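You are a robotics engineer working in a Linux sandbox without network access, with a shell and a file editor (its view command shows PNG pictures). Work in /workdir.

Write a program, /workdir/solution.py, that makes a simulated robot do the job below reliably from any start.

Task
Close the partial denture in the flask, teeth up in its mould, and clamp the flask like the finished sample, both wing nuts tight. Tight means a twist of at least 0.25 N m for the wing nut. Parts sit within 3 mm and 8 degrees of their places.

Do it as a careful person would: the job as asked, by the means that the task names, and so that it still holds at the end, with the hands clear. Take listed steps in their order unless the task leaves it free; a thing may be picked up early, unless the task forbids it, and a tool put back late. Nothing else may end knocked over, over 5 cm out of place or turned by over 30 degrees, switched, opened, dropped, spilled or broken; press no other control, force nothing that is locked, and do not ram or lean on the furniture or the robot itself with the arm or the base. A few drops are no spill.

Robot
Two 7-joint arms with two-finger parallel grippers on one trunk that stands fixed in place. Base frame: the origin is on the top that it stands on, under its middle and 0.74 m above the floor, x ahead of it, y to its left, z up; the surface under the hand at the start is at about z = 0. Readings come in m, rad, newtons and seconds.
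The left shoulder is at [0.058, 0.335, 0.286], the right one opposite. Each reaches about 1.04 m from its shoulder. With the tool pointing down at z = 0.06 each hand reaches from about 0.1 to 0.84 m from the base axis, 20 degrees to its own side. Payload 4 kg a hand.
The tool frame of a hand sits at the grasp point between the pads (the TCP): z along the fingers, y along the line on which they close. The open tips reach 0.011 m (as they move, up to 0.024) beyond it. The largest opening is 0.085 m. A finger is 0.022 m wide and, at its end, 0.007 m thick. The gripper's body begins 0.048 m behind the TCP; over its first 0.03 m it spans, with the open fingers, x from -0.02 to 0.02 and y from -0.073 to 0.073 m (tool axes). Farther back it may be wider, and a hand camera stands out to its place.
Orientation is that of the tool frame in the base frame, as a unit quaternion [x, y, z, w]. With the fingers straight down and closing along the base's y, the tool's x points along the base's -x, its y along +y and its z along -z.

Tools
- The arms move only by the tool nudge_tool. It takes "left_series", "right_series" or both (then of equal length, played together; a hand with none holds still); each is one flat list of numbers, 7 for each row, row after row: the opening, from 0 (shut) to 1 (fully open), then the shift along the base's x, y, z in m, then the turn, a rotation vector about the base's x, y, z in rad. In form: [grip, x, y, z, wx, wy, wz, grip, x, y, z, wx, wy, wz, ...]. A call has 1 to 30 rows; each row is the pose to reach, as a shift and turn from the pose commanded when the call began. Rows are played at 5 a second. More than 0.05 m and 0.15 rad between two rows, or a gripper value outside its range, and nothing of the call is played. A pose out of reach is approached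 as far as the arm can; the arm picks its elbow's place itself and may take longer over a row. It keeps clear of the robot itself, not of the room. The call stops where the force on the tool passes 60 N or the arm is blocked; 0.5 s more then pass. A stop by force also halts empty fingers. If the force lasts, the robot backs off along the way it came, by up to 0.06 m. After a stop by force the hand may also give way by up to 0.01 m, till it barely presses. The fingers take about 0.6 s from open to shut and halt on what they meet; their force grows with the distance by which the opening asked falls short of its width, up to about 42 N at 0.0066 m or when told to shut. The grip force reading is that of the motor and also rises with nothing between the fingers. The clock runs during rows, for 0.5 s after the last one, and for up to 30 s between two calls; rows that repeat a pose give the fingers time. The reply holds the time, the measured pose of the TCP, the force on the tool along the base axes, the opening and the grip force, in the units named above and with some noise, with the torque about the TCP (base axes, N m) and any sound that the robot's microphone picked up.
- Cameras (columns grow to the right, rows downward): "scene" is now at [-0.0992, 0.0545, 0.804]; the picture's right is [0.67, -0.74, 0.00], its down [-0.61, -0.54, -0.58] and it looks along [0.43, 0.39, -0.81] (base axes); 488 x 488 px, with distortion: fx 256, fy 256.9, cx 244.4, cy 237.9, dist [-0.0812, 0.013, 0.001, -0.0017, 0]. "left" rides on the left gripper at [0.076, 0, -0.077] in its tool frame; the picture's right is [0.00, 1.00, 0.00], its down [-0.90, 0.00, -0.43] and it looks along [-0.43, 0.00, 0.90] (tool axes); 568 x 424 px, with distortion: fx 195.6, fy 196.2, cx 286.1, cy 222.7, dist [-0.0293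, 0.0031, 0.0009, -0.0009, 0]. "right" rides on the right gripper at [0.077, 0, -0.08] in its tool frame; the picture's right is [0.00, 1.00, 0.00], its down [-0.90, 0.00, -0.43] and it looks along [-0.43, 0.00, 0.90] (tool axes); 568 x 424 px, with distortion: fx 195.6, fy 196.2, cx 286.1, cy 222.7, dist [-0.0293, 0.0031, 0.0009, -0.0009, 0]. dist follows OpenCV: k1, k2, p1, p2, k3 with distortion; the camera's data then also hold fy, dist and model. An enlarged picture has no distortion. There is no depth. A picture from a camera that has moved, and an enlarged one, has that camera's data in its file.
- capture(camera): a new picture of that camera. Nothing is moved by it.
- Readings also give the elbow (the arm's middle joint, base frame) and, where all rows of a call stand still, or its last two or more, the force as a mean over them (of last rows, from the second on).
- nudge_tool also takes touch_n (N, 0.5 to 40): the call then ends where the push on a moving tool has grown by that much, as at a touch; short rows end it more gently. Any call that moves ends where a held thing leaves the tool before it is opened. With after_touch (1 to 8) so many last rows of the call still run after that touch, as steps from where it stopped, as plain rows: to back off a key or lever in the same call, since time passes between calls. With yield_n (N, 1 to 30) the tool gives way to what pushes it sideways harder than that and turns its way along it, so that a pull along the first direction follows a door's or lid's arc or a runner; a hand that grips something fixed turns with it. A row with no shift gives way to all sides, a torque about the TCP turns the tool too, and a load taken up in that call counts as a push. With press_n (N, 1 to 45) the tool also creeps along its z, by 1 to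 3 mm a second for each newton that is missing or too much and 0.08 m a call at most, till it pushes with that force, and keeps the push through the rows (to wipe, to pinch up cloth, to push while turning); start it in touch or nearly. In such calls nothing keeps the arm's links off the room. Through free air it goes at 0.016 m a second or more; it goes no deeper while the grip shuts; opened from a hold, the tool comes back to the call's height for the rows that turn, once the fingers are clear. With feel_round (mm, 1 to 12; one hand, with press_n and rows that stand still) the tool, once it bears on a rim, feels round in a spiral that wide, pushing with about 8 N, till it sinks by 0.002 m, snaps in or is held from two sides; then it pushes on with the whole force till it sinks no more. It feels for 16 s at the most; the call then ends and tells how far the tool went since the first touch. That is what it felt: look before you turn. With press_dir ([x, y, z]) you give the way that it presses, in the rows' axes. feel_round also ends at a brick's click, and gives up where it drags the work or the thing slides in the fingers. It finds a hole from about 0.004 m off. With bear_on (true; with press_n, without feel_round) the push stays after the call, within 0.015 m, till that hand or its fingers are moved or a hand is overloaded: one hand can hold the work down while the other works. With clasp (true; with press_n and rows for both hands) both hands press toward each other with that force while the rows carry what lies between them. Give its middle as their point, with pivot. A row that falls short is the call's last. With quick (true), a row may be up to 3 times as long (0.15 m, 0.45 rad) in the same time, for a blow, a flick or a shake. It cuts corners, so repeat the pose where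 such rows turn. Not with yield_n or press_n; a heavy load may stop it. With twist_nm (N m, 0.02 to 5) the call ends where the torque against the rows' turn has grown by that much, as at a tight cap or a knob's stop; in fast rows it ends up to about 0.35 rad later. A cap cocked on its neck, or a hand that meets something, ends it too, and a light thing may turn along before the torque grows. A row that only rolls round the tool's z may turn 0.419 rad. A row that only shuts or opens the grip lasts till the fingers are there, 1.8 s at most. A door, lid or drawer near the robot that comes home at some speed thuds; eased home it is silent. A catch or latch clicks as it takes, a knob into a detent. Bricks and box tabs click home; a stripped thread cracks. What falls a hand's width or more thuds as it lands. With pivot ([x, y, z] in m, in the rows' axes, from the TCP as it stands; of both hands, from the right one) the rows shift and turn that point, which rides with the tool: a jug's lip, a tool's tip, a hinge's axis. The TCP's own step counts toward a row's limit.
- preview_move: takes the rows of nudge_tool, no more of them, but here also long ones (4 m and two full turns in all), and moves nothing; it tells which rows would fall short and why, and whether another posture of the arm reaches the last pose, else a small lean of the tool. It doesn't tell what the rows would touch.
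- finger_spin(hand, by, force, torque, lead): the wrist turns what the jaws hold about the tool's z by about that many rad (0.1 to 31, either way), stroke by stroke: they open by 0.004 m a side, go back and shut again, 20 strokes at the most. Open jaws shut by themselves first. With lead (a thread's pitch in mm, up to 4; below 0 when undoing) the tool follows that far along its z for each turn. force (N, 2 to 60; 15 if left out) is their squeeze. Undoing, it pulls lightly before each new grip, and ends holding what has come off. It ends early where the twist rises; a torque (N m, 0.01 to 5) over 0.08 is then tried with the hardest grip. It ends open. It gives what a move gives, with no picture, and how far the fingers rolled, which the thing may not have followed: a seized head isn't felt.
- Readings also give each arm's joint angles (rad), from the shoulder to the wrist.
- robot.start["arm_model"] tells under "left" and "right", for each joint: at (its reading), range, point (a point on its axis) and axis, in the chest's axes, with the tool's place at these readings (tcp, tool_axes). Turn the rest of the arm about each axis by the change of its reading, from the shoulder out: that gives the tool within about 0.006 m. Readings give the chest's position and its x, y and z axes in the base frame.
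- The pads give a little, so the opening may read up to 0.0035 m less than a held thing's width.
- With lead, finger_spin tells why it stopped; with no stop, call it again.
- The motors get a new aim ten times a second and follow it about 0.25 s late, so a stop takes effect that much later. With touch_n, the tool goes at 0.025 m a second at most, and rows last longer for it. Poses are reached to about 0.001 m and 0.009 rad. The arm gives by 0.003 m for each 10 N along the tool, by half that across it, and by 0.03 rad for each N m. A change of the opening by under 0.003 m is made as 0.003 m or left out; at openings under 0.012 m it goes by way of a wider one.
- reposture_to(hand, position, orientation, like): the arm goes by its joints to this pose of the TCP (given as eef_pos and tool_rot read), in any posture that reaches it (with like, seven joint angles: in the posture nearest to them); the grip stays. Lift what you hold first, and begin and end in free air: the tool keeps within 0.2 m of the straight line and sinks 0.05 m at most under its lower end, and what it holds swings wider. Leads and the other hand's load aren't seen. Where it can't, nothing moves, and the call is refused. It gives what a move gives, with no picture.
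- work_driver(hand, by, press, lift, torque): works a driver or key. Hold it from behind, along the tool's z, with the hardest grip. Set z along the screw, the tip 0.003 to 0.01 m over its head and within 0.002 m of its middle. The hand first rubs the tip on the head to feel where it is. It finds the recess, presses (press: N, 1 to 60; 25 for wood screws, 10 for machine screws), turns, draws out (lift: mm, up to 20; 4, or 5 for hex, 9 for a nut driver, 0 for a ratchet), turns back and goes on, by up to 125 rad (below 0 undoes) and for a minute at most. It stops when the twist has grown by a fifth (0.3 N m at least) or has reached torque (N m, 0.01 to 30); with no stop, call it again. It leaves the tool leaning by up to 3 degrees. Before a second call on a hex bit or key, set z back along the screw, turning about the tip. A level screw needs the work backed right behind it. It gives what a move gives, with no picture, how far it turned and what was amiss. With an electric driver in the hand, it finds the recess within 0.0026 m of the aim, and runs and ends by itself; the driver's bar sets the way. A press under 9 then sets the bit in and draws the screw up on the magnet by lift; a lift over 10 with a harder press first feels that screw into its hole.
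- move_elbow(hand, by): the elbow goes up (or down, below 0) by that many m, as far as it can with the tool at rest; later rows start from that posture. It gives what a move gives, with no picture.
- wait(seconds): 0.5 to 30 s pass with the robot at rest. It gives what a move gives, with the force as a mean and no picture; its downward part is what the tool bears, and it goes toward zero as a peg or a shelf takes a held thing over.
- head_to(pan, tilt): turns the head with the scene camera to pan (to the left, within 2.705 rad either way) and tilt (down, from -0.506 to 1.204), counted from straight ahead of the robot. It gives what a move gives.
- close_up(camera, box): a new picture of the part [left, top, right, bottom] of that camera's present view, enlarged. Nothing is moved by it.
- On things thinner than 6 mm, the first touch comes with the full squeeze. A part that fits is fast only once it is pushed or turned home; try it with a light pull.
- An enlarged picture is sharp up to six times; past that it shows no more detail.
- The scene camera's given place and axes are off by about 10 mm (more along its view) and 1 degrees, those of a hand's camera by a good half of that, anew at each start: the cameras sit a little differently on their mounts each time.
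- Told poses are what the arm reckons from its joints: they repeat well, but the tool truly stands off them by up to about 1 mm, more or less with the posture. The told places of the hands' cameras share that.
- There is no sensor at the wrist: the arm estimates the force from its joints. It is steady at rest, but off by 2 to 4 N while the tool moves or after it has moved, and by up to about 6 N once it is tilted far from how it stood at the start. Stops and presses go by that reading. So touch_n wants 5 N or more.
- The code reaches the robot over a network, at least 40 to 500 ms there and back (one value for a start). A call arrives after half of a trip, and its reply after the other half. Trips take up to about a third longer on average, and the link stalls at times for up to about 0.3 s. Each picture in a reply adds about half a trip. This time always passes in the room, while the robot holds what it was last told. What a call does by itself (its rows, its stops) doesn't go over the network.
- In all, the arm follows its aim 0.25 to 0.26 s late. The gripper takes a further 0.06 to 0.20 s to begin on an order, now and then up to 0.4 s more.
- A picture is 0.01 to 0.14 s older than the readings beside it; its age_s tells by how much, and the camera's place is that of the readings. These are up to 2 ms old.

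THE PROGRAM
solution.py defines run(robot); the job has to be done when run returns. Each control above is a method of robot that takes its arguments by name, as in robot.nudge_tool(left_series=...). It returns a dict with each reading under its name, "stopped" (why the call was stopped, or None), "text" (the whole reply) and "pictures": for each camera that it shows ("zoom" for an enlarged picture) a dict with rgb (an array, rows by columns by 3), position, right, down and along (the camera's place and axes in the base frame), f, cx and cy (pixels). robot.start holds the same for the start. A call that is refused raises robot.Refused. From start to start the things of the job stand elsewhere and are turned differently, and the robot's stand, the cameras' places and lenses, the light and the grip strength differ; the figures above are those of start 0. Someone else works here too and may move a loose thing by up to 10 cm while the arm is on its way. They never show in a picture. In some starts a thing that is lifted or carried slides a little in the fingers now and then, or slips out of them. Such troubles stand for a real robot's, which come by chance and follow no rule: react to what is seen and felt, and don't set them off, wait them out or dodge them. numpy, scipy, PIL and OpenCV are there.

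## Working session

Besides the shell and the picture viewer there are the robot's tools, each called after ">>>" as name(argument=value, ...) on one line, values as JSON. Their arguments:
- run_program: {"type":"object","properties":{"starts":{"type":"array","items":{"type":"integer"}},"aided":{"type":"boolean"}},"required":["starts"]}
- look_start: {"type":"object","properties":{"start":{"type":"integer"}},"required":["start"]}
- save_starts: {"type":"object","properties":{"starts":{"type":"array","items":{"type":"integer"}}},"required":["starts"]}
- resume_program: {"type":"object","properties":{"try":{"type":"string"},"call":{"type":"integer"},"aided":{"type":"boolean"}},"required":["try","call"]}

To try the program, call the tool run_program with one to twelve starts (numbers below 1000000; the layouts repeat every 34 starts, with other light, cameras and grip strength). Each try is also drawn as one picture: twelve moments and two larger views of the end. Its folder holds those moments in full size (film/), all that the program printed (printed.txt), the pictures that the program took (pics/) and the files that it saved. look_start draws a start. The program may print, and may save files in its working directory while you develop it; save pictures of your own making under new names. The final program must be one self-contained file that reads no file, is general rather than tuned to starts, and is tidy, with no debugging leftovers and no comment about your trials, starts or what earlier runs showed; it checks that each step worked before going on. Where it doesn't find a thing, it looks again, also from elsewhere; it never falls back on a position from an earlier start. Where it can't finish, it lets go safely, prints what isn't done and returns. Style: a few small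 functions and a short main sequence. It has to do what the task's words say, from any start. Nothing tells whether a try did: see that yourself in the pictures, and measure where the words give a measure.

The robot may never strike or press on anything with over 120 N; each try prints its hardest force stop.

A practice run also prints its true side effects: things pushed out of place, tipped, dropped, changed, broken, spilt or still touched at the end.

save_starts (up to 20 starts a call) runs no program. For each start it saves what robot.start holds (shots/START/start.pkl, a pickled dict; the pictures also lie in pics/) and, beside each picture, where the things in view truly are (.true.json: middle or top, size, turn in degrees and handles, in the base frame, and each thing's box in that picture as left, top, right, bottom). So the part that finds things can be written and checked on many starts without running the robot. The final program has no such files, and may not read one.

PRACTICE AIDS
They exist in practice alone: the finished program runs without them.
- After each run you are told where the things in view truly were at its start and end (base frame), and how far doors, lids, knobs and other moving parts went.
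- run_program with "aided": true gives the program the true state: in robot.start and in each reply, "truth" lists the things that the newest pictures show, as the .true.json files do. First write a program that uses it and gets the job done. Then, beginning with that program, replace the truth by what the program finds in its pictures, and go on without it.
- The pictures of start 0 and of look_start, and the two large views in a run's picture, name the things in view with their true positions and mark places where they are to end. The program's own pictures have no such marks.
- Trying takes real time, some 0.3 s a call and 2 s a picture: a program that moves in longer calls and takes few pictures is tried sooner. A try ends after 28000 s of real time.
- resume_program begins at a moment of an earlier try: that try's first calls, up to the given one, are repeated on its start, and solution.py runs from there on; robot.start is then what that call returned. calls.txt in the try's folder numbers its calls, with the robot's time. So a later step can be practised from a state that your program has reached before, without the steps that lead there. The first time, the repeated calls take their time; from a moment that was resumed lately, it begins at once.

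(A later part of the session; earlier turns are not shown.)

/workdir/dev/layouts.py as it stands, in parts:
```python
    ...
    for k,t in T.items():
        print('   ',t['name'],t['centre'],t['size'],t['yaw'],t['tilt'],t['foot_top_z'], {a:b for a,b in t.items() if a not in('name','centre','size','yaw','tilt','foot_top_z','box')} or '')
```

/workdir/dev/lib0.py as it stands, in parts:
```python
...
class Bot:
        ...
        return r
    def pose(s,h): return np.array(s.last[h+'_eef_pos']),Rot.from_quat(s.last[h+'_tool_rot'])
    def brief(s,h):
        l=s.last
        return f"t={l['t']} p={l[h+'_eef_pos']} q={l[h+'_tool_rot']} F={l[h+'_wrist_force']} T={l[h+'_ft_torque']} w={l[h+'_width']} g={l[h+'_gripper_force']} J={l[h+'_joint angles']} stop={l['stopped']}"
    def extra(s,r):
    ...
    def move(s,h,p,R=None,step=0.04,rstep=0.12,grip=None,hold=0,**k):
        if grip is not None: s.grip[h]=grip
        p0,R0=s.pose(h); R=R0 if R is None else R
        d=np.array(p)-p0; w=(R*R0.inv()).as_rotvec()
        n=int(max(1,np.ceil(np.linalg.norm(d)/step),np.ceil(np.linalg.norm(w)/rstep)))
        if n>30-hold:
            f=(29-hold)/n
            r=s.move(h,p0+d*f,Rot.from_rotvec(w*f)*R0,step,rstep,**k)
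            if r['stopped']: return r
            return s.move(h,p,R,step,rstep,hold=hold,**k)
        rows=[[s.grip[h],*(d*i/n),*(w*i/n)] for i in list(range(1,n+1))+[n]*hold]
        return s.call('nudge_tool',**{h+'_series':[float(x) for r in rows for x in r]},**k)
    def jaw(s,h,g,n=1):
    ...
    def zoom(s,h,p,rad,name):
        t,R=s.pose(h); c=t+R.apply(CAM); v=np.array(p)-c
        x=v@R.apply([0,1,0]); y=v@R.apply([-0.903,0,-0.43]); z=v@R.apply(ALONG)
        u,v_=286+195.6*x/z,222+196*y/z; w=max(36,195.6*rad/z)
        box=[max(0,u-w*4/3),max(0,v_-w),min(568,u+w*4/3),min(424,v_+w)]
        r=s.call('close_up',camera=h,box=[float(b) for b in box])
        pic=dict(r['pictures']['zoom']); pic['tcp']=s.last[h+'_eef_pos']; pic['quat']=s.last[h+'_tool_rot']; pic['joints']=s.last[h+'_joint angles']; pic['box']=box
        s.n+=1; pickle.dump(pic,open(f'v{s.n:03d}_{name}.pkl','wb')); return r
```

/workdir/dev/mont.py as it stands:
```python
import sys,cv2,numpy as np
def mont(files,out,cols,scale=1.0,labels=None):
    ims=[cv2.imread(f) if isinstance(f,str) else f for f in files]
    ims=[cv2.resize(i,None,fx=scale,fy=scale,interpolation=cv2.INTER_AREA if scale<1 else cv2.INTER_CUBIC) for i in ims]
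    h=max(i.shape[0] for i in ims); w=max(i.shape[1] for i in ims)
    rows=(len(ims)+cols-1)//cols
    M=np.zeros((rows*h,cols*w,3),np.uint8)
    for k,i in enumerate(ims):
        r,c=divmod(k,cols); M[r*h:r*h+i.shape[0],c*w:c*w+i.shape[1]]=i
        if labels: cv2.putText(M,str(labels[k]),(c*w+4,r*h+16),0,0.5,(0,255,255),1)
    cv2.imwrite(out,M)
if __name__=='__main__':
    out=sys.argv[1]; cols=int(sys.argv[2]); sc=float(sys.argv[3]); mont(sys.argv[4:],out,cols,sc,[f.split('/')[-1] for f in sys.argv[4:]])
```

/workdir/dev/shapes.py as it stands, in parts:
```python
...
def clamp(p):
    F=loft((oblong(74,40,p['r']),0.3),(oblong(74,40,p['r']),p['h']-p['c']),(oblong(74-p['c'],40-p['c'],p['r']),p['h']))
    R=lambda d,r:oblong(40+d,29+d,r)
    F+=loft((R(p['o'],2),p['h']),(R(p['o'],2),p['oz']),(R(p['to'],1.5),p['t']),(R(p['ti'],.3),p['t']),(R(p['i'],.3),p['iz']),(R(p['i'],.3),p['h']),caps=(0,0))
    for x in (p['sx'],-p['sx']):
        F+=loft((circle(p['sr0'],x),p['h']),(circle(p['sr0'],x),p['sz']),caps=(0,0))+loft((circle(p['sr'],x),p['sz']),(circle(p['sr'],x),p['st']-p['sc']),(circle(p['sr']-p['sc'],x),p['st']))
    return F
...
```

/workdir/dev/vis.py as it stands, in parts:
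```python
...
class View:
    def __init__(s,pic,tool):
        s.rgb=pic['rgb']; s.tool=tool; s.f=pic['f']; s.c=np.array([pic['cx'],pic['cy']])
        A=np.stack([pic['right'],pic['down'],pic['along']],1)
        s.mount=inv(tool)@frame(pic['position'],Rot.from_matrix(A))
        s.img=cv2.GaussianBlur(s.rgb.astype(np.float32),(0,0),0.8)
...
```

View /workdir/dev/m1.png

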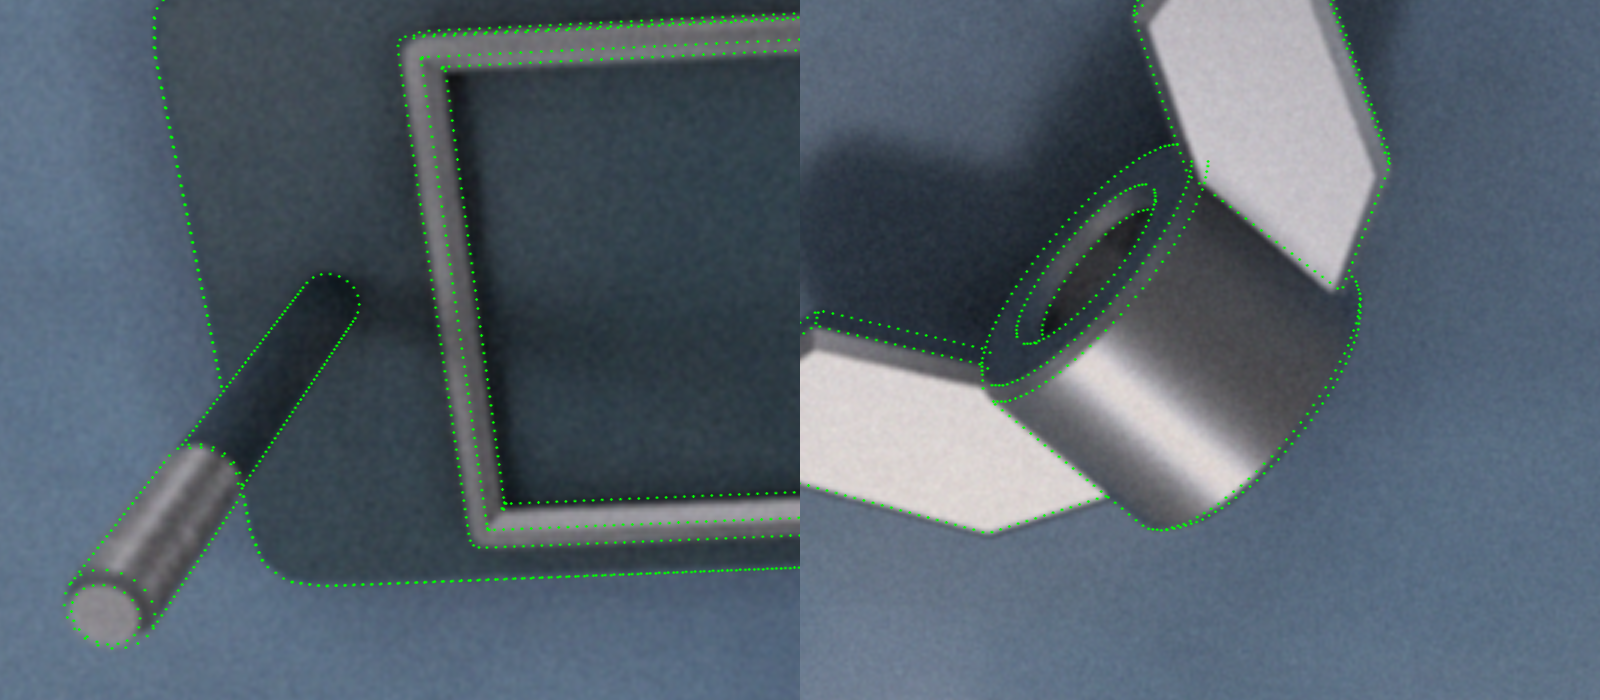

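```bash
cd /workdir; mkdir -p src; cat > src/a_geometry.py <<'E'
"""Closes the partial denture in its flask and clamps the flask with the bar and both wing nuts.

The parts are found with the hand cameras by fitting their known shapes to the edges in the
pictures. Poses are 4 x 4 matrices in the base frame; lengths are in m, shapes are drawn in mm.
"""
from dataclasses import dataclass, field
from itertools import product

import cv2
import numpy as np
from numpy.linalg import inv, norm
from scipy.spatial.transform import Rotation as Rot


class Trouble(Exception):
    """A step did not work out; it may be tried again."""


# ---------------------------------------------------------------- poses

def frame(place=(0, 0, 0), turn=(0, 0, 0)):
    pose = np.eye(4)
    pose[:3, 3], pose[:3, :3] = place, Rot.from_rotvec(turn).as_matrix()
    return pose


def flat(x, y, yaw, z=0.0):
    return frame((x, y, z), (0, 0, yaw))


def down(place, yaw, lean=0.0):
    """The tool pointing down; a positive lean turns it about its closing line, camera uppermost."""
    return frame(place, (0, 0, yaw)) @ frame(turn=(0, np.pi + lean, 0))


def shifted(pose, step):
    return frame(step) @ pose


def raised(pose, height):
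    return shifted(pose, (0, 0, height))


def apply(pose, points):
    return np.asarray(points) @ pose[:3, :3].T + pose[:3, 3]


def change(a, b):
    """The shift and the rotation vector, in base axes, that take pose a to pose b."""
    return np.r_[b[:3, 3] - a[:3, 3], Rot.from_matrix(b[:3, :3] @ a[:3, :3].T).as_rotvec()]


def changed(pose, by):
    return frame(pose[:3, 3] + by[:3], by[3:]) @ frame(-pose[:3, 3]) @ pose


def heading(pose):
    return np.arctan2(-pose[0, 1], pose[1, 1])


def wrap(angle):
    return (angle + np.pi) % (2 * np.pi) - np.pi


def unit(v):
    return v / np.maximum(norm(v, axis=-1, keepdims=True), 1e-12)


HALF_TURN = flat(0, 0, np.pi)


# ---------------------------------------------------------------- shapes

def rounded(corners, radius, steps=3):
    corners, t = np.array(corners, float), np.linspace(0, 1, steps + 1)[:, None]
    return np.vstack([b + radius * ((1 - t) ** 2 * unit(a - b) + t ** 2 * unit(c - b))
                      for a, b, c in zip(np.roll(corners, 1, 0), corners, np.roll(corners, -1, 0))])


def oblong(a, b, radius, narrow=None, steps=3):
    narrow = narrow or b
    return rounded([(a, -b), (a, b), (-a, narrow), (-a, -narrow)], radius, steps)


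def circle(radius, x=0.0):
    t = np.arange(20) * np.pi / 10
    return np.c_[x + radius * np.cos(t), radius * np.sin(t)]


def loft(*levels, foot=False, top=False):
    """The faces that join outlines, each given with its height."""
    rings = [np.c_[outline, np.full(len(outline), z)] for outline, z in levels]
    walls = [np.array([a[i - 1], a[i], b[i], b[i - 1]])
             for a, b in zip(rings, rings[1:]) for i in range(len(a))]
    return walls + [rings[0][::-1]] * foot + [rings[-1]] * top


def lathe(x, *profile, top=False):
    return loft(*[(circle(radius, x), z) for radius, z in profile], top=top)


def triangles(faces):
    return np.array([(f[0], f[i], f[i + 1]) for f in faces for i in range(1, len(f) - 1)]) / 1000


class Shape:
    """A mesh, with points along its edges and the normals of the two faces that meet there."""

    def __init__(self, faces, spacing):
        edges, rows = {}, []
        for face in faces:
            ahead = np.roll(face, -1, 0)
            normal = unit(np.cross(face, ahead).sum(0))
            for a, b in zip(face, ahead):
                edges.setdefault(frozenset((tuple(a.round(4)), tuple(b.round(4)))), [a, b]).append(normal)
        for a, b, *normals in edges.values():
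            count = max(1, round(norm(b - a) / spacing))
            sharp = len(normals) == 1 or normals[0] @ normals[-1] < 0.8
            rows += [np.r_[(a + (b - a) * (i + 0.5) / count) / 1000, unit(b - a), normals[0], normals[-1], sharp]
                     for i in range(count)]
        self.points, self.tangents, self.left, self.right, sharp = np.hsplit(np.array(rows), [3, 6, 9, 12])
        self.sharp, self.triangles = sharp[:, 0] > 0, triangles(faces)


def flask_wall(low, high):
    outer, inset = oblong(39, 28, 14), oblong(38, 27, 13.4)
    return (inset, low), (outer, low + 1), (outer, high - 1), (inset, high)


def clamp_faces():
    faces = loft((oblong(74, 40, 8.2), 0.3), (oblong(74, 40, 8.2), 11.7), top=True)
    faces += loft((oblong(44, 33, 2), 12), (oblong(44, 33, 2), 15.7), (oblong(41.7, 30.7, 0.3), 16),
                  (oblong(40, 29, 0.3), 14.6), (oblong(40, 29, 0.3), 12))
    for x in (-58, 58):
        faces += lathe(x, (3.6, 12), (3.6, 65)) + lathe(x, (4, 65), (4, 92.6), (3, 93.6), top=True)
    return faces


def lower_faces():
    mould = oblong(18.6, 8.35, 2.5, 5.25)
    faces = loft(*flask_wall(0, 22), (oblong(26, 21, 7), 22), foot=True)
    faces += loft((oblong(25.99, 21, 7), 22), (oblong(19.4, 9.15, 3, 6.05), 22), (mould, 20.9), (mould, 17.7), top=True)
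    for x in (-32.5, 32.5):
        faces += lathe(x, (2.45, 22), (2.45, 30.6), (1.25, 32), top=True)
    return faces


def denture_faces():
    gum = oblong(18.05, 7.65, 2.65, 4.65)
    faces = loft((gum, 0.3), (gum, 6), (oblong(16.8, 6.4, 2.15, 3.4), 7.2), foot=True, top=True)
    for x, a, b in ((-14, 3.3, 3.95), (-7, 3.3, 3.95), (1.8, 5.25, 4.9), (12.2, 5.25, 4.9)):
        tooth = oblong(a, b, 0.95 * min(a, b), steps=4)
        faces += loft(*[(k * tooth + (x, 0), z) for k, z in
                        ((0.94, 7.2), (1, 9.8), (0.97, 12.2), (0.84, 14.1), (0.6, 14.9), (0.2, 15.1))], top=True)
    return faces


def ring_faces():
    window, mouth = oblong(26, 21, 7), oblong(26.8, 21.8, 7.5)
    faces = loft((mouth, 0), *flask_wall(0, 24), (mouth, 24), (window, 23.2), (window, 0.8), (mouth, 0))
    return faces + [f for x in (-32.5, 32.5) for f in lathe(x, (3.8, 24), (2.7, 22.9))]


def lid_faces():
    plug = oblong(25, 20, 7)
    return loft((plug, 0), (plug, 6), foot=True) + loft(*flask_wall(6, 15), foot=True, top=True)


def bar_faces():
    faces = loft((oblong(71, 11, 6.4), 0.3), (oblong(71, 11, 6.4), 9.8), foot=True, top=True)
    return faces + [f for x in (-58, 58) for f in lathe(x, (5.1, 10), (4.4, 9.3))]


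def nut_faces():
    faces = lathe(0, (7.9, 0), (8.5, 0.6), (8.5, 11.4), (7.9, 12), (5.2, 12), (4.3, 11.1), (4.3, 0.9), (5.2, 0), (7.9, 0))
    rim = np.array([(8.3, 1.8), (15, 5), (20, 15), (18, 21), (12, 20), (7.6, 12)])
    side = np.array([(8.3, 2.7), (14.4, 5.6), (19.1, 15), (17.4, 20.1), (12.5, 19.3), (8.3, 11.6)])
    wing = loft((side, -1.7), (rim, -0.9), (rim, 0.9), (side, 1.7), foot=True, top=True)
    return faces + [f[:, [0, 2, 1]] * (s, -s, 1) for s in (1, -1) for f in wing]


def fingertip(width):
    """How far the fingertips reach beyond the TCP at this opening."""
    return np.sqrt(0.0575 ** 2 - (width / 2 - 0.0055) ** 2) - 0.033


def finger_triangles(width):
    """Both fingers, a little enlarged, in the tool frame."""
    y, z = 500 * width, 1000 * fingertip(width)
    sections = ((20, 0, 36, z - 70), (20, 0, 24, z - 42), (12, -0.5, 16, z - 36), (12, -0.5, 8.5, z + 1))
    finger = loft(*[(np.array([(a, y + b), (a, y + c), (-a, y + c), (-a, y + b)]), h) for a, b, c, h in sections],
                  foot=True, top=True)
    return triangles(finger + [f * (-1, -1, 1) for f in finger])
E
cat > src/b_vision.py <<'E'


# ---------------------------------------------------------------- fitting shapes to pictures

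class View:
    """An enlarged picture of a hand camera, with the pose and the opening of its hand."""

    def __init__(self, arm, picture):
        self.arm, self.tool, self.width = arm, arm.pose, arm.width
        self.f, self.centre = picture["f"], np.array([picture["cx"], picture["cy"]])
        axes = Rot.from_matrix(np.c_[picture["right"], picture["down"], picture["along"]])
        self.mount = inv(self.tool) @ frame(picture["position"], axes.as_rotvec())
        self.image = cv2.GaussianBlur(picture["rgb"].astype(np.float32), (0, 0), 0.8)
        self.size = np.array(self.image.shape[1::-1])

    @property
    def camera(self):
        return self.tool @ changed(self.mount, self.arm.mount_error)

    def pixels(self, points):
        seen = apply(inv(self.camera), points)
        return self.centre + self.f * seen[..., :2] / np.maximum(seen[..., 2:], 1e-3)

    def shows(self, pixels, border=0):
        return ((pixels >= border) & (pixels <= self.size - 1 - border)).all(-1)

    def fingers(self):
        return apply(self.tool, finger_triangles(self.width))


def sample(image, pixels):
    pixels = np.atleast_3d(pixels) if pixels.ndim == 3 else pixels[None]
    return cv2.remap(image, pixels.astype(np.float32), None, cv2.INTER_LINEAR, borderMode=cv2.BORDER_REPLICATE)


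def hidden(eye, points, mesh):
    """Which of the points the triangles hide from the eye."""
    a, b, c = (mesh - eye).transpose(1, 0, 2)
    normal = np.cross(b - a, c - a)
    offset = (normal * a).sum(1)
    a, b, c, normal, offset = (v[offset < 0] for v in (a, b, c, normal, offset))
    rays = unit(points - eye)
    i, j = np.nonzero((rays @ np.cross(a, b).T <= 0) & (rays @ np.cross(b, c).T <= 0) & (rays @ np.cross(c, a).T <= 0))
    result = np.zeros(len(points), bool)
    result[i[offset[j] / (rays[i] * normal[j]).sum(1) < norm(points[i] - eye, axis=1) - 0.0012]] = True
    return result


def visible_edges(view, shape, pose, cover=(), most=1200):
    """Indices of the shape's edge points that should show as edges in the view."""
    eye = view.camera[:3, 3]
    sight = unit(apply(inv(pose), eye) - shape.points)
    left, right = (sight * shape.left).sum(1) > 0, (sight * shape.right).sum(1) > 0
    across = np.abs((sight * shape.tangents).sum(1)) < 0.95
    index = np.nonzero(((left != right) | (shape.sharp & left)) & across)[0]
    index = index[view.shows(view.pixels(apply(pose, shape.points[index])), 4)]
    index = index[::len(index) // most + 1]
    mesh = np.concatenate([apply(pose, shape.triangles), view.fingers(), *cover])
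    return index[~hidden(eye, apply(pose, shape.points[index]), mesh)]


def edge_normals(view, points, tangents):
    pixels = view.pixels(points)
    return pixels, unit(view.pixels(points + 1e-4 * tangents) - pixels)[:, ::-1] * (1, -1)


def match_edges(view, points, tangents, reach):
    """Looks across each edge point for an edge in the picture: its normal, pixel and weight."""
    pixels, normals = edge_normals(view, points, tangents)
    spread = max(0.9, reach * view.f / np.median(norm(points - view.camera[:3, 3], axis=1)))
    step = max(0.5, spread / 8)
    offsets = np.arange(-int(2.5 * spread / step) - 2, int(2.5 * spread / step) + 3) * step
    lines = pixels[:, None] + normals[:, None] * offsets[:, None]
    profile = sum(sample(view.image, lines + k * normals[:, None, ::-1] * (1, -1)) for k in (-1.5, 0, 1.5)) / 3
    slope = norm(profile[:, 2:] - profile[:, :-2], axis=2) / (2 * step * np.sqrt(profile[:, 1:-1].mean(2) / 100 + 0.2))
    a, b, c = slope[:, :-2], slope[:, 1:-1], slope[:, 2:]
    at = offsets[2:-2] + step * np.clip(0.5 * (a - c) / np.minimum(a - 2 * b + c, -1e-6), -0.5, 0.5)
    weight = ((b >= a) & (b > c)) * b ** 2 / (b ** 2 + 36) * np.exp(-0.5 * (at / spread) ** 2)
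    best = np.arange(len(points)), weight.argmax(1)
    return normals, pixels + normals * at[best][:, None], weight[best]


def misfit(view, points, normals, targets):
    """How far the points lie off their matched edges (m), and the direction in which that grows."""
    camera = view.camera
    rays = np.c_[(targets - view.centre) / view.f, np.ones(len(targets))]
    across = unit(np.c_[normals, -(normals * rays[:, :2]).sum(1)]) @ camera[:3, :3].T
    return ((points - camera[:3, 3]) * across).sum(1), across


@dataclass
class Fit:
    pose: np.ndarray
    score: float
    matches: tuple = ()


def fit(view, shape, start, leeway, cover=(), reaches=(1.5, 1, 0.7, 0.5, 0.35, 0.25, 0.2), axes=np.eye(3)):
    """Refines a pose; leeway is how far it may be off in shift and turn along the given axes."""
    prior = np.kron(np.eye(2), axes.T) / np.array(leeway)[:, None]
    pose = start
    for turn, reach in enumerate(reaches):
        if turn % 3 == 0:
            index = visible_edges(view, shape, pose, cover)
        if len(index) < 25:
            return Fit(start, 0.0)
        points = apply(pose, shape.points[index])
        normals, targets, weights = match_edges(view, points, shape.tangents[index] @ pose[:3, :3].T, reach / 1000)
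        off, across = misfit(view, points, normals, targets)
        trust = np.sqrt(weights * 100 / len(index)) / max(0.0002, reach / 2000)
        rows = np.vstack([np.c_[across, np.cross(points - pose[:3, 3], across)] * trust[:, None], prior])
        pose = changed(pose, np.linalg.lstsq(rows, np.r_[-off * trust, prior @ change(pose, start)], rcond=None)[0])
    return Fit(pose, weights.mean(), (view, shape.points[index], normals, targets, weights))


def edge_field(view, blur):
    """The picture's edges as vectors of twice their angle, smoothed over so many pixels."""
    image = cv2.GaussianBlur(view.image, (0, 0), max(0.3, blur / 2))
    gx, gy = (cv2.Sobel(image, cv2.CV_32F, *order) / 8 for order in ((1, 0), (0, 1)))
    xx, yy, xy = (gx * gx).sum(2), (gy * gy).sum(2), (gx * gy).sum(2)
    floor = (image.mean(2) / 100 + 0.2) * 30 / (1 + blur / 2) ** 2
    return cv2.GaussianBlur(np.dstack([xx - yy, 2 * xy]) / (xx + yy + floor)[..., None], (0, 0), max(0.5, blur / 2))


def search(view, shape, starts, span, cover=(), keep=3):
    """The poses, among the starts and their level shifts by up to span, whose edges agree best."""
    step = max(0.0008, span / 9)
    blur = step * view.f / norm(starts[0][:3, 3] - view.camera[:3, 3])
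    edges = edge_field(view, blur)
    line = np.arange(-round(span / step), round(span / step) + 1) * step
    shifts = np.array([(x, y, 0) for x in line for y in line])
    found = []
    for start in starts:
        index = visible_edges(view, shape, start, cover, most=260)
        if len(index) < 15:
            continue
        points = apply(start, shape.points[index])
        _, n = edge_normals(view, points, shape.tangents[index] @ start[:3, :3].T)
        doubled = np.c_[n[:, 0] ** 2 - n[:, 1] ** 2, 2 * n[:, 0] * n[:, 1]]
        scores = (sample(edges, view.pixels(points + shifts[:, None])) * doubled).sum(2).mean(1)
        found.append(Fit(shifted(start, shifts[scores.argmax()]), scores.max()))
    return sorted(found, key=lambda f: -f.score)[:keep]


def solve_mount(arm, fits):
    """Finds how the camera truly sits on the hand, from several views of one part on the table."""
    pose = flat(*fits[-1].pose[:2, 3], heading(fits[-1].pose))
    leeway = np.array([0.008, 0.008, 0.015, 0.012, 0.012, 0.012, 1, 1, 0.0003, 0.001, 0.001, 1])
    for _ in range(4):
        level = change(flat(*pose[:2, 3], heading(pose)), pose)
        rows, gaps = [np.diag(1 / leeway)], [-np.r_[arm.mount_error, level] / leeway]
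        for view, local, normals, targets, weights in (f.matches for f in fits):
            points, axes = apply(pose, local), view.tool[:3, :3]
            off, across = misfit(view, points, normals, targets)
            trust = np.sqrt(weights * 60 / len(off)) / 0.0003
            rows.append(trust[:, None] * np.c_[-across @ axes, -np.cross(points - view.camera[:3, 3], across) @ axes,
                                               across, np.cross(points - pose[:3, 3], across)])
            gaps.append(-off * trust)
        step = np.linalg.lstsq(np.vstack(rows), np.concatenate(gaps), rcond=None)[0]
        arm.mount_error, pose = arm.mount_error + step[:6], changed(pose, step[6:])
    return pose, np.sqrt(np.mean([(gap ** 2).sum() / 60 for gap in gaps[1:]])) * 0.0003
E
cat > dev/mech.py <<'E'
# development helpers for the mechanics trials
import pickle,sys
exec(open('/workdir/src/a_geometry.py').read()); exec(open('/workdir/src/b_vision.py').read())
np.set_printoptions(precision=4,suppress=True,linewidth=200)
SH={n:Shape(f(),s) for n,f,s in (('clamp',clamp_faces,1.3),('lower',lower_faces,.9),('denture',denture_faces,.5),('ring',ring_faces,.9),('lid',lid_faces,.7),('bar',bar_faces,.8),('nut',nut_faces,.5))}
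SIDE=frame((0,0,.0085),(np.pi/2,0,0))@frame((0,0,-.0105))
TABLE=(.01,.01,.001,.004,.004,.2)
def ps(T): 
    e=Rot.from_matrix(T[:3,:3]).as_euler('ZYX',degrees=True); return f"[{T[0,3]*1e3:.2f} {T[1,3]*1e3:.2f} {T[2,3]*1e3:.2f} | {e[0]:.2f} {e[1]:.2f} {e[2]:.2f}]"
class Arm:
    def __init__(s,robot,h,cal=None):
        s.r=robot; s.h=h; s.last=robot.start; s.mount_error=np.zeros(6) if cal is None else np.array(cal); s.grip=min(1,s.width/.085); s.n=0; s.truth={}
        if s.last[h+'_gripper_force']>10: s.grip=0
        s.note(robot.start)
    def note(s,r):
        for t in r.get('truth',[]): s.truth.setdefault(t['name'],{})[round(t['centre'][0],1),round(t['centre'][1],1)]=t
    def call(s,name,**k):
        r=getattr(s.r,name)(**k)
        if 't' in r: s.last=r
        s.reply=r
        return r
    @property
    def pose(s): return frame(s.last[s.h+'_eef_pos'],Rot.from_quat(s.last[s.h+'_tool_rot']).as_rotvec())
    @property
    def width(s): return s.last[s.h+'_width']
    def say(s,tag=''):
        l=s.last;h=s.h
        print(tag,f"t={l['t']} {ps(s.pose)} F={l[h+'_wrist_force']} T={l[h+'_ft_torque']} w={l[h+'_width']} g={l[h+'_gripper_force']} q7={l[h+'_joint angles'][6]}",[x for x in l['text'].split('\n') if not x.startswith(('t:','left_','right_','chest','head','left joints','right joints'))])
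    def move(s,*Ts,step=.04,rstep=.12,hold=0,**k):
        cur=s.pose; seq=[]; a=cur
        for T in Ts:
            d=change(a,T); n=int(max(1,np.ceil(norm(d[:3])/step),np.ceil(norm(d[3:])/rstep)))
            seq+=[changed(a,d*i/n) for i in range(1,n+1)]; a=T
        seq+=[a]*hold
        while seq:
            part,seq=seq[:24],seq[24:]
            r=s.call('nudge_tool',**{s.h+'_series':[float(x) for T in part for x in (s.grip,*change(cur,T))]},**k); cur=part[-1]
            if r['stopped']: break
        return r
    def settle(s,T,n=3):
        for i in range(n):
            s.move(T,hold=1); d=change(s.pose,T)
            if norm(d[:3])<.0003 and norm(d[3:])<.004: break
        return i+1,d*1e3
    def jaw(s,w,n=1):
        s.grip=float(np.clip(w/.085,0,1)); return s.call('nudge_tool',**{s.h+'_series':[s.grip,0,0,0,0,0,0]*n})
    def look(s,pts,name='x',margin=12):
        M=s.pose@frame((.076,0,-.077))@frame(s.mount_error[:3]); v=apply(inv(M),pts)
        x=v[:,1]; y=v@[-.903,0,-.43]; z=v@[-.43,0,.903]; q=np.c_[286+195.6*x/z,222+196*y/z]
        c=(q.min(0)+q.max(0))/2; hw=max(36,*((q.max(0)-q.min(0))/2*[.75,1]+margin))
        box=[max(0,c[0]-hw*4/3),max(0,c[1]-hw),min(568,c[0]+hw*4/3),min(424,c[1]+hw)]
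        r=s.call('close_up',camera=s.h,box=[float(b) for b in box]); pic=dict(r['pictures']['zoom']); s.tr=r.get('truth')
        pic.update(tcp=s.last[s.h+'_eef_pos'],quat=s.last[s.h+'_tool_rot'],width=s.width,cal=s.mount_error); s.n+=1; pickle.dump(pic,open(f'v{s.n:03d}_{name}.pkl','wb'))
        v=View(s,pic); v.name=f'o{s.n:03d}_{name}.png'; return v
    def true(s,*names):
        for t in s.tr or []:
            if any(n in t['name'] for n in names): print('   truth',t['name'],t['centre'],t['yaw'],t['tilt'],t['foot_top_z'],{a:b for a,b in t.items() if a not in('name','centre','size','yaw','tilt','foot_top_z','box')})
def overlay(v,fits,z=1.5):
    im=cv2.resize(np.clip(v.image,0,255).astype(np.uint8)[:,:,::-1].copy(),None,fx=z,fy=z,interpolation=cv2.INTER_CUBIC)
    for f,col in zip(fits,((0,255,0),(0,0,255),(255,255,0),(255,0,255))):
        if not f.matches: continue
        for q in v.pixels(apply(f.pose,f.matches[1])): cv2.circle(im,tuple(np.round(((q+.5)*z-.5)*8).astype(int)),5,col,-1,cv2.LINE_AA,3)
    cv2.imwrite(v.name,im)
def mesh(n,T): return apply(T,SH[n].triangles)
def locate(a,n,T,span=.008,leeway=TABLE,cover=(),yaws=(-.1,-.05,0,.05,.1),reaches=None):
    v=a.look(apply(T,SH[n].points),n); c=T[:3,3]
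    S=search(v,SH[n],[changed(T,np.r_[0,0,0,0,0,y]) for y in yaws],span,cover,keep=2)
    f=max((fit(v,SH[n],s.pose,leeway,cover,**({'reaches':reaches} if reaches else {})) for s in S),key=lambda f:f.score); overlay(v,[f]); print('locate',n,ps(f.pose),round(f.score,2)); return f
def calibrate(a,n,T):
    fits=[]; p=T[:3,3]
    for k,(z,yaw) in enumerate(((.17,0),(.12,-1.4),(.09,-2.8),(.09,-4.0))):
        a.move(down((p[0],p[1],z),yaw),hold=1)
        f=locate(a,n,T,span=.025 if k<2 else .01,leeway=(.03,.03,.02,.015,.015,.2),reaches=(3,3,2,2,1.5,1,.7,.5,.35,.25,.2)); fits.append(f)
        T,rms=solve_mount(a,fits); print('cal',a.mount_error,ps(T),rms)
    return T
def held(a,n,G,v,cover=()):
    # G: the part in the tool frame
    return fit(v,SH[n],v.tool@G,(.003,.0005,.002,.01,.04,.02),cover,axes=v.tool[:3,:3])
def pick(a,n,T,G,w,lift=.03):
    g=T@inv(G); a.move(raised(g,.06),hold=1); a.jaw(min(.085,w+.016)); a.move(raised(g,.01)); print(a.settle(g)); a.jaw(0,2); a.say('closed'); a.move(raised(a.pose,lift),step=.015,hold=3); a.say('lifted')
def grasp(w,tip,flip=0): return inv(down((0,0,tip+fingertip(w)),flip*np.pi))
def place(a,n,G,tn,T,rel,hover,others=(),carry=.14,touch=6,lean=None):
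    goal=lambda:T@rel@inv(G)
    p=a.pose; g=goal(); a.move(raised(p,carry-p[2,3]),raised(g,carry-g[2,3]),raised(g,hover[0]),hold=1)
    for i,hz in enumerate(hover):
        if i: print(a.settle(raised(goal(),hz)))
        v=a.look(np.vstack([apply(a.pose@G,SH[n].points),apply(T,SH[tn].points[SH[tn].points[:,2]<(.03 if n=='lower' else 1)])]),n+'_on_'+tn)
        cov=[mesh(m,T@r) for m,r in others]
        f=held(a,n,G,v,cov+[mesh(tn,T)]); G=inv(v.tool)@f.pose
        t=fit(v,SH[tn],T,(.002,.002,.001,.004,.004,.01),cov+[mesh(n,f.pose)]); T=t.pose; overlay(v,[f,t])
        print('  held',ps(G),round(f.score,2),'target',ps(T),round(t.score,2),'rel',ps(inv(T@rel)@f.pose))
    print(a.settle(raised(goal(),hover[-1]))); a.say('hover')
    a.move(raised(a.pose,-hover[-1]-.004),step=.003,touch_n=touch); a.say('down'); print('  short of the goal',change(goal(),a.pose)*1e3)
    return G,T
E
cat > solution.py <<'E'
exec(open('/workdir/dev/mech.py').read())
def run(robot):
    a=Arm(robot,'left'); d=np.radians
    ring=calibrate(a,'ring',flat(.246,.714,d(-63)))
    a.move(down((.3,.65,.17),-2.5),down((.429,.599,.17),-1.6),hold=1); clamp=locate(a,'clamp',flat(.429,.599,d(1)))
    a.move(down((.467,.446,.15),-1.6),hold=1); r=a.call('capture',camera='left'); t=[t for t in r['truth'] if 'lower' in t['name']][0]; print(t)
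    T=flat(*t['centre'][:2],d(t['yaw'])); a.move(down((*T[:2,3],.10),d(t['yaw'])),hold=1); T=locate(a,'lower',T).pose
    # small steps
    for k in range(6):
        a.call('nudge_tool',left_series=[1,.0003,0,0,0,0,0]); print(ps(a.pose))
    for k in range(6):
        a.call('nudge_tool',left_series=[1,-.0003,0,0,0,0,0]); print(ps(a.pose))
    for k in range(3):
        a.call('wait',seconds=.5); print(ps(a.pose))
    G=grasp(.056,.007); pick(a,'lower',T,G,.056)
    G,C=place(a,'lower',G,'clamp',clamp.pose,flat(0,0,np.pi,.012),(.03,.008))
    a.jaw(.07); a.say('open'); a.move(raised(a.pose,.06),hold=1); locate(a,'lower',C@flat(0,0,np.pi,.012)); a.true('lower','clamp')
E
```

```text
(no output)
```

>>> run_program(starts=[0], aided=true)

```text
start 0: the program ran to its end; ended at 60 s after 50 calls; force stops 0; side effects: none; picture: runs/007_start0/film.png
truly, at the start (base frame, m): flask clamp middle [0.429, 0.599, 0.047], turned 1.0 degrees; lower flask half middle [0.467, 0.446, 0.016], turned 173.0 degrees; partial denture middle [0.223, 0.511, 0.008], turned -144.0 degrees; flask ring middle [0.246, 0.714, 0.012], turned -63.0 degrees; flask lid middle [0.338, 0.425, 0.008], turned 58.0 degrees; pressure bar middle [0.211, 0.355, 0.005], turned 92.0 degrees; wing nut middle [0.254, 0.597, 0.009], turned 69.0 degrees; wing nut middle [0.353, 0.73, 0.009], turned 139.0 degrees; folded yellow t-shirt middle [0.352, -0.105, 0.031], turned 91.0 degrees; folded yellow t-shirt middle [0.349, -0.109, 0.01], turned 89.0 degrees; finished sample middle [0.104, 0.52, 0.049], turned 105.0 degrees
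truly, at the end (base frame, m): flask clamp middle [0.429, 0.599, 0.047], turned 1.0 degrees; lower flask half middle [0.43, 0.599, 0.028], turned -179.0 degrees; partial denture middle [0.223, 0.511, 0.008], turned -144.0 degrees; flask lid middle [0.338, 0.425, 0.008], turned 58.0 degrees; pressure bar middle [0.211, 0.355, 0.005], turned 92.0 degrees; wing nut middle [0.254, 0.597, 0.009], turned 69.0 degrees; folded yellow t-shirt middle [0.352, -0.105, 0.031], turned 91.0 degrees; folded yellow t-shirt middle [0.349, -0.109, 0.01], turned 89.0 degrees; finished sample middle [0.104, 0.52, 0.049], turned 105.0 degrees; sample sign middle [-0.011, 0.52, 0.081], turned 90.0 degrees
01] 0.00010059032037351496
locate clamp [427.44 599.04 -0.60 | 1.02 0.05 -0.12] 0.55
{'name': 'lower flask half', 'centre': [0.467, 0.446, 0.016], 'size': [0.078, 0.056, 0.032], 'yaw': 173.0, 'tilt': 0, 'foot_top_z': [0.0, 0.032]}
locate lower [465.45 446.34 0.27 | 172.31 -0.08 -0.01] 0.75
[466.90 446.50 101.00 | -6.54 0.13 -179.66]
[466.90 446.50 101.00 | -6.54 0.13 -179.66]
[467.70 445.70 101.10 | -6.54 0.13 -179.66]
[468.30 446.70 101.10 | -6.54 0.13 -179.78]
[468.20 446.60 101.10 | -6.54 0.13 -179.66]
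[468.20 446.60 101.10 | -6.54 0.13 -179.66]
[468.20 446.60 101.10 | -6.54 0.13 -179.66]
[468.20 446.60 101.10 | -6.54 0.13 -179.66]
[468.20 446.60 101.10 | -6.54 0.13 -179.66]
[467.60 445.90 100.90 | -6.54 0.13 -179.66]
[467.80 446.10 100.80 | -6.54 0.13 -179.78]
[467.10 446.90 100.50 | -6.54 0.13 -179.78]
[467.20 446.90 100.50 | -6.54 0.13 -179.66]
[467.20 446.90 100.50 | -6.54 0.13 -179.66]
[467.20 446.90 100.50 | -6.54 0.13 -179.66]
(3, array([ 0.0893,  0.2326, -0.8199, -1.6539,  1.5372, -2.1862]))
closed t=45.4 [465.80 446.30 27.60 | -8.02 0.10 179.76] F=[-0.5, 1.6, 0.8] T=[-0.3, -0.2, -0.05] w=0.0561 g=41.5 q7=-0.065 []
lifted t=47.0 [465.30 446.30 57.70 | -8.14 0.21 179.76] F=[-0.5, -1.4, -4.7] T=[0.16, -0.15, -0.04] w=0.0561 g=41.5 q7=-0.024 []
  held [0.20 -0.51 27.60 | 179.87 0.07 179.86] 0.66 target [427.26 599.61 -0.37 | 1.05 0.34 0.06] 0.52 rel [-0.38 0.06 29.17 | 0.46 0.27 -0.08]
(3, array([-0.632 , -0.1815, -0.5672,  2.5857,  0.7259, -0.0118]))
  held [0.18 -0.40 27.46 | 179.89 0.05 179.74] 0.68 target [427.16 599.77 -0.68 | 0.99 0.27 0.19] 0.49 rel [-0.69 0.12 9.03 | 0.03 -0.00 0.16]
(3, array([-0.9393, -0.2379, -1.2233,  2.7763, -0.0228, -0.5725]))
hover t=56.2 [428.10 599.60 48.00 | 0.92 0.23 179.77] F=[-1.0, 0.3, -5.1] T=[-0.01, -0.23, -0.11] w=0.0561 g=41.3 q7=0.209 []
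down t=57.8 [428.20 599.30 39.40 | 0.92 0.23 179.77] F=[-0.9, 0.5, -2.2] T=[-0.21, -0.23, -0.02] w=0.0561 g=41.6 q7=0.204 ["stopped in row 4 (left hand): the force on the tool changed by as much as was asked; the commanded pose now lies on the row's line, as far along as the tool got"]
  short of the goal [ 1.0393 -0.0621  0.6233 -2.7763  0.0228  0.5725]
open t=59.0 [427.60 599.10 39.70 | 0.92 0.12 179.77] F=[-0.9, 0.3, 0.8] T=[-0.1, -0.15, -0.13] w=0.0709 g=0.0 q7=0.204 []
locate lower [427.98 599.90 12.00 | -179.07 -0.26 -0.13] 0.74
   truth flask clamp [0.429, 0.599, 0.047] 1.0 0 [0.0, 0.094] {}
   truth lower flask half [0.43, 0.599, 0.028] -179.0 0 [0.012, 0.044] {}
```

```bash
cd /workdir; d=$(ls -d runs/* | tail -1); echo $d; cat $d/printed.txt; wc -l $d/calls.txt; python3 dev/mont.py dev/m1.png 2 1 $d/o*on_*.png
```

```text
runs/007_start0
locate ring [246.92 709.90 -18.02 | -63.15 0.47 0.08] 0.58
cal [ 0.     -0.     -0.0178  0.0058 -0.0021  0.    ] [247.48 708.34 -0.01 | -63.17 0.00 0.00] 0.00010277836804176453
locate ring [239.36 710.01 0.31 | -63.08 0.07 0.09] 0.61
cal [ 0.0032  0.0057 -0.0176  0.0065 -0.0027 -0.001 ] [244.36 713.93 -0.01 | -63.06 0.00 0.00] 9.878851285885226e-05
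locate ring [244.34 714.24 0.18 | -63.10 -0.12 -0.02] 0.73
cal [ 0.0039  0.0062 -0.0171  0.0085 -0.0061 -0.0015] [244.52 714.04 -0.00 | -63.04 -0.00 -0.01] 9.989649471870656e-05
locate ring [244.64 714.06 0.14 | -62.96 0.04 -0.17] 0.74
cal [ 0.0041  0.0065 -0.0169  0.0098 -0.0073 -0.0016] [244.59 714.02 -0.00 | -63.00 0.00 -0.01] 0.00010059032037351496
locate clamp [427.44 599.04 -0.60 | 1.02 0.05 -0.12] 0.55
{'name': 'lower flask half', 'centre': [0.467, 0.446, 0.016], 'size': [0.078, 0.056, 0.032], 'yaw': 173.0, 'tilt': 0, 'foot_top_z': [0.0, 0.032]}
locate lower [465.45 446.34 0.27 | 172.31 -0.08 -0.01] 0.75
[466.90 446.50 101.00 | -6.54 0.13 -179.66]
[466.90 446.50 101.00 | -6.54 0.13 -179.66]
[467.70 445.70 101.10 | -6.54 0.13 -179.66]
[468.30 446.70 101.10 | -6.54 0.13 -179.78]
[468.20 446.60 101.10 | -6.54 0.13 -179.66]
[468.20 446.60 101.10 | -6.54 0.13 -179.66]
[468.20 446.60 101.10 | -6.54 0.13 -179.66]
[468.20 446.60 101.10 | -6.54 0.13 -179.66]
[468.20 446.60 101.10 | -6.54 0.13 -179.66]
[467.60 445.90 100.90 | -6.54 0.13 -179.66]
[467.80 446.10 100.80 | -6.54 0.13 -179.78]
[467.10 446.90 100.50 | -6.54 0.13 -179.78]
[467.20 446.90 100.50 | -6.54 0.13 -179.66]
[467.20 446.90 100.50 | -6.54 0.13 -179.66]
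[467.20 446.90 100.50 | -6.54 0.13 -179.66]
(3, array([ 0.0893,  0.2326, -0.8199, -1.6539,  1.5372, -2.1862]))
closed t=45.4 [465.80 446.30 27.60 | -8.02 0.10 179.76] F=[-0.5, 1.6, 0.8] T=[-0.3, -0.2, -0.05] w=0.0561 g=41.5 q7=-0.065 []
lifted t=47.0 [465.30 446.30 57.70 | -8.14 0.21 179.76] F=[-0.5, -1.4, -4.7] T=[0.16, -0.15, -0.04] w=0.0561 g=41.5 q7=-0.024 []
  held [0.20 -0.51 27.60 | 179.87 0.07 179.86] 0.66 target [427.26 599.61 -0.37 | 1.05 0.34 0.06] 0.52 rel [-0.38 0.06 29.17 | 0.46 0.27 -0.08]
(3, array([-0.632 , -0.1815, -0.5672,  2.5857,  0.7259, -0.0118]))
  held [0.18 -0.40 27.46 | 179.89 0.05 179.74] 0.68 target [427.16 599.77 -0.68 | 0.99 0.27 0.19] 0.49 rel [-0.69 0.12 9.03 | 0.03 -0.00 0.16]
(3, array([-0.9393, -0.2379, -1.2233,  2.7763, -0.0228, -0.5725]))
hover t=56.2 [428.10 599.60 48.00 | 0.92 0.23 179.77] F=[-1.0, 0.3, -5.1] T=[-0.01, -0.23, -0.11] w=0.0561 g=41.3 q7=0.209 []
down t=57.8 [428.20 599.30 39.40 | 0.92 0.23 179.77] F=[-0.9, 0.5, -2.2] T=[-0.21, -0.23, -0.02] w=0.0561 g=41.6 q7=0.204 ["stopped in row 4 (left hand): the force on the tool changed by as much as was asked; the commanded pose now lies on the row's line, as far along as the tool got"]
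  short of the goal [ 1.0393 -0.0621  0.6233 -2.7763  0.0228  0.5725]
open t=59.0 [427.60 599.10 39.70 | 0.92 0.12 179.77] F=[-0.9, 0.3, 0.8] T=[-0.1, -0.15, -0.13] w=0.0709 g=0.0 q7=0.204 []
locate lower [427.98 599.90 12.00 | -179.07 -0.26 -0.13] 0.74
   truth flask clamp [0.429, 0.599, 0.047] 1.0 0 [0.0, 0.094] {}
   truth lower flask half [0.43, 0.599, 0.028] -179.0 0 [0.012, 0.044] {}
50 runs/007_start0/calls.txt
```

View /workdir/dev/m1.png

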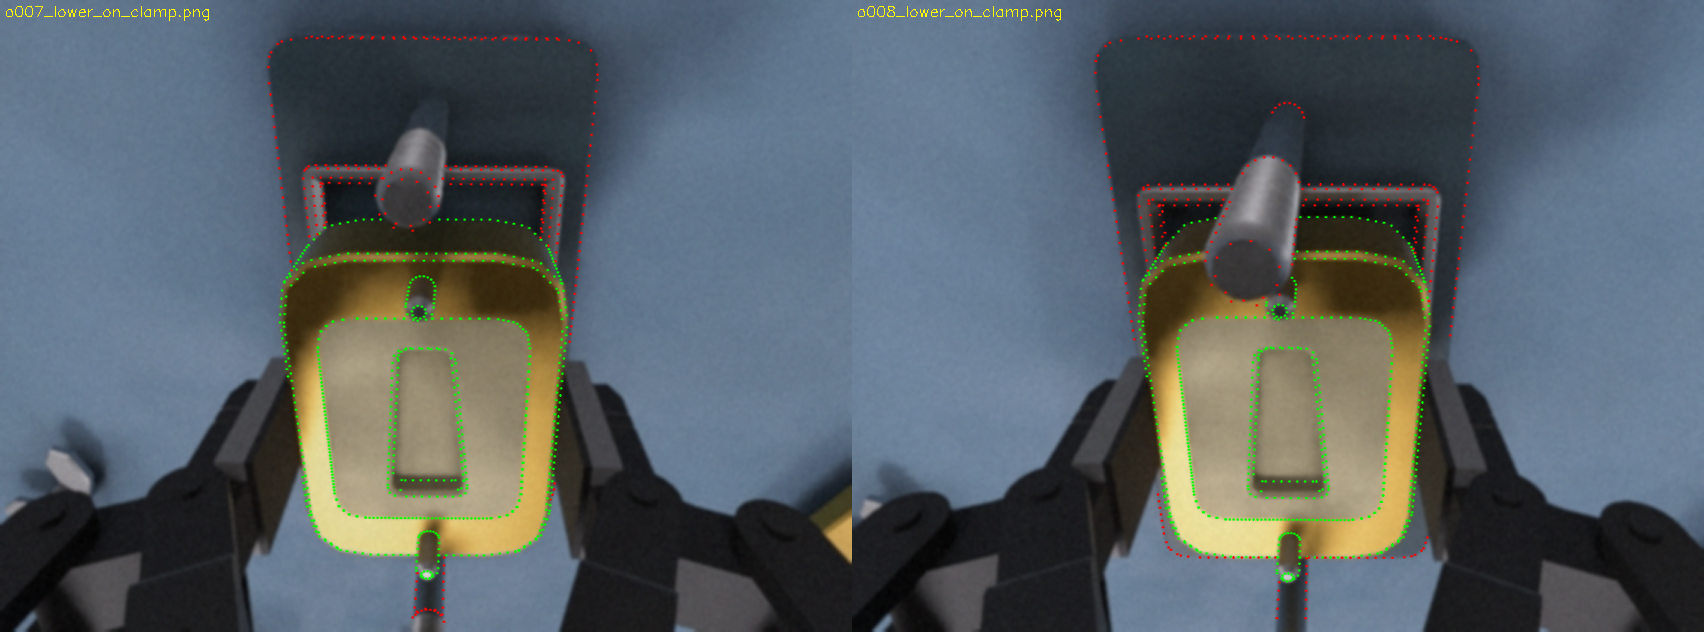

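```bash
cd /workdir; sed -i 's/(mould, 17.7)/(mould, 16.3)/' src/a_geometry.py; tail -3 runs/007_start0/calls.txt; cat > solution.py <<'E'
exec(open('/workdir/dev/mech.py').read())
def run(robot):
    a=Arm(robot,'left',[0.0041,0.0065,-0.0169,0.0098,-0.0073,-0.0016]); d=np.radians
    C=flat(.4273,.5995,d(1)); L=flat(.42798,.5999,d(-179.07),.012)
    def get(n,T,w,tip,flip):
        G=grasp(w,tip,flip); g=T@inv(G); a.jaw(.085); a.move(raised(a.pose,.15-a.pose[2,3]),raised(g,.15-g[2,3]),raised(g,.06),hold=1); a.say('over')
        T=locate(a,n,T).pose; T=flat(*T[:2,3],heading(T)); pick(a,n,T,G,w); return G
    def leave(n,T,w,cover):
        a.jaw(w+.01); a.say('open'); a.move(raised(a.pose,.05),hold=1); f=locate(a,n,T,span=.003,cover=cover); print('   rel',ps(inv(T)@f.pose)); return f.pose
    G=get('denture',flat(.2213,.5108,d(-144)),.012,.0045,0)
    G,L=place(a,'denture',G,'lower',L,flat(0,0,0,.0163),(.025,.010),others=[('clamp',inv(L)@C)])
    leave('denture',L@flat(0,0,0,.0163),a.width,[mesh('lower',L),mesh('clamp',C)]); a.true('denture','lower')
    G=get('ring',flat(.2446,.714,d(-63)),.056,.006,1)
    G,L=place(a,'ring',G,'lower',L,flat(0,0,np.pi,.022),(.030,.014),others=[('clamp',inv(L)@C)])
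    R=leave('ring',L@flat(0,0,np.pi,.022),.056,[mesh('lower',L),mesh('clamp',C)]); a.true('ring','lower')
    G=get('lid',flat(.3368,.4258,d(58)),.056,.007,1)
    G,R=place(a,'lid',G,'ring',R,flat(0,0,0,.018),(.030,.010),others=[('clamp',inv(R)@C)])
    D=leave('lid',R@flat(0,0,0,.018),.056,[mesh('clamp',C)]); a.true('ring','lid')
E
```

```text
48 59.0 s nudge_tool
49 60.2 s nudge_tool
50 60.3 s close_up
```

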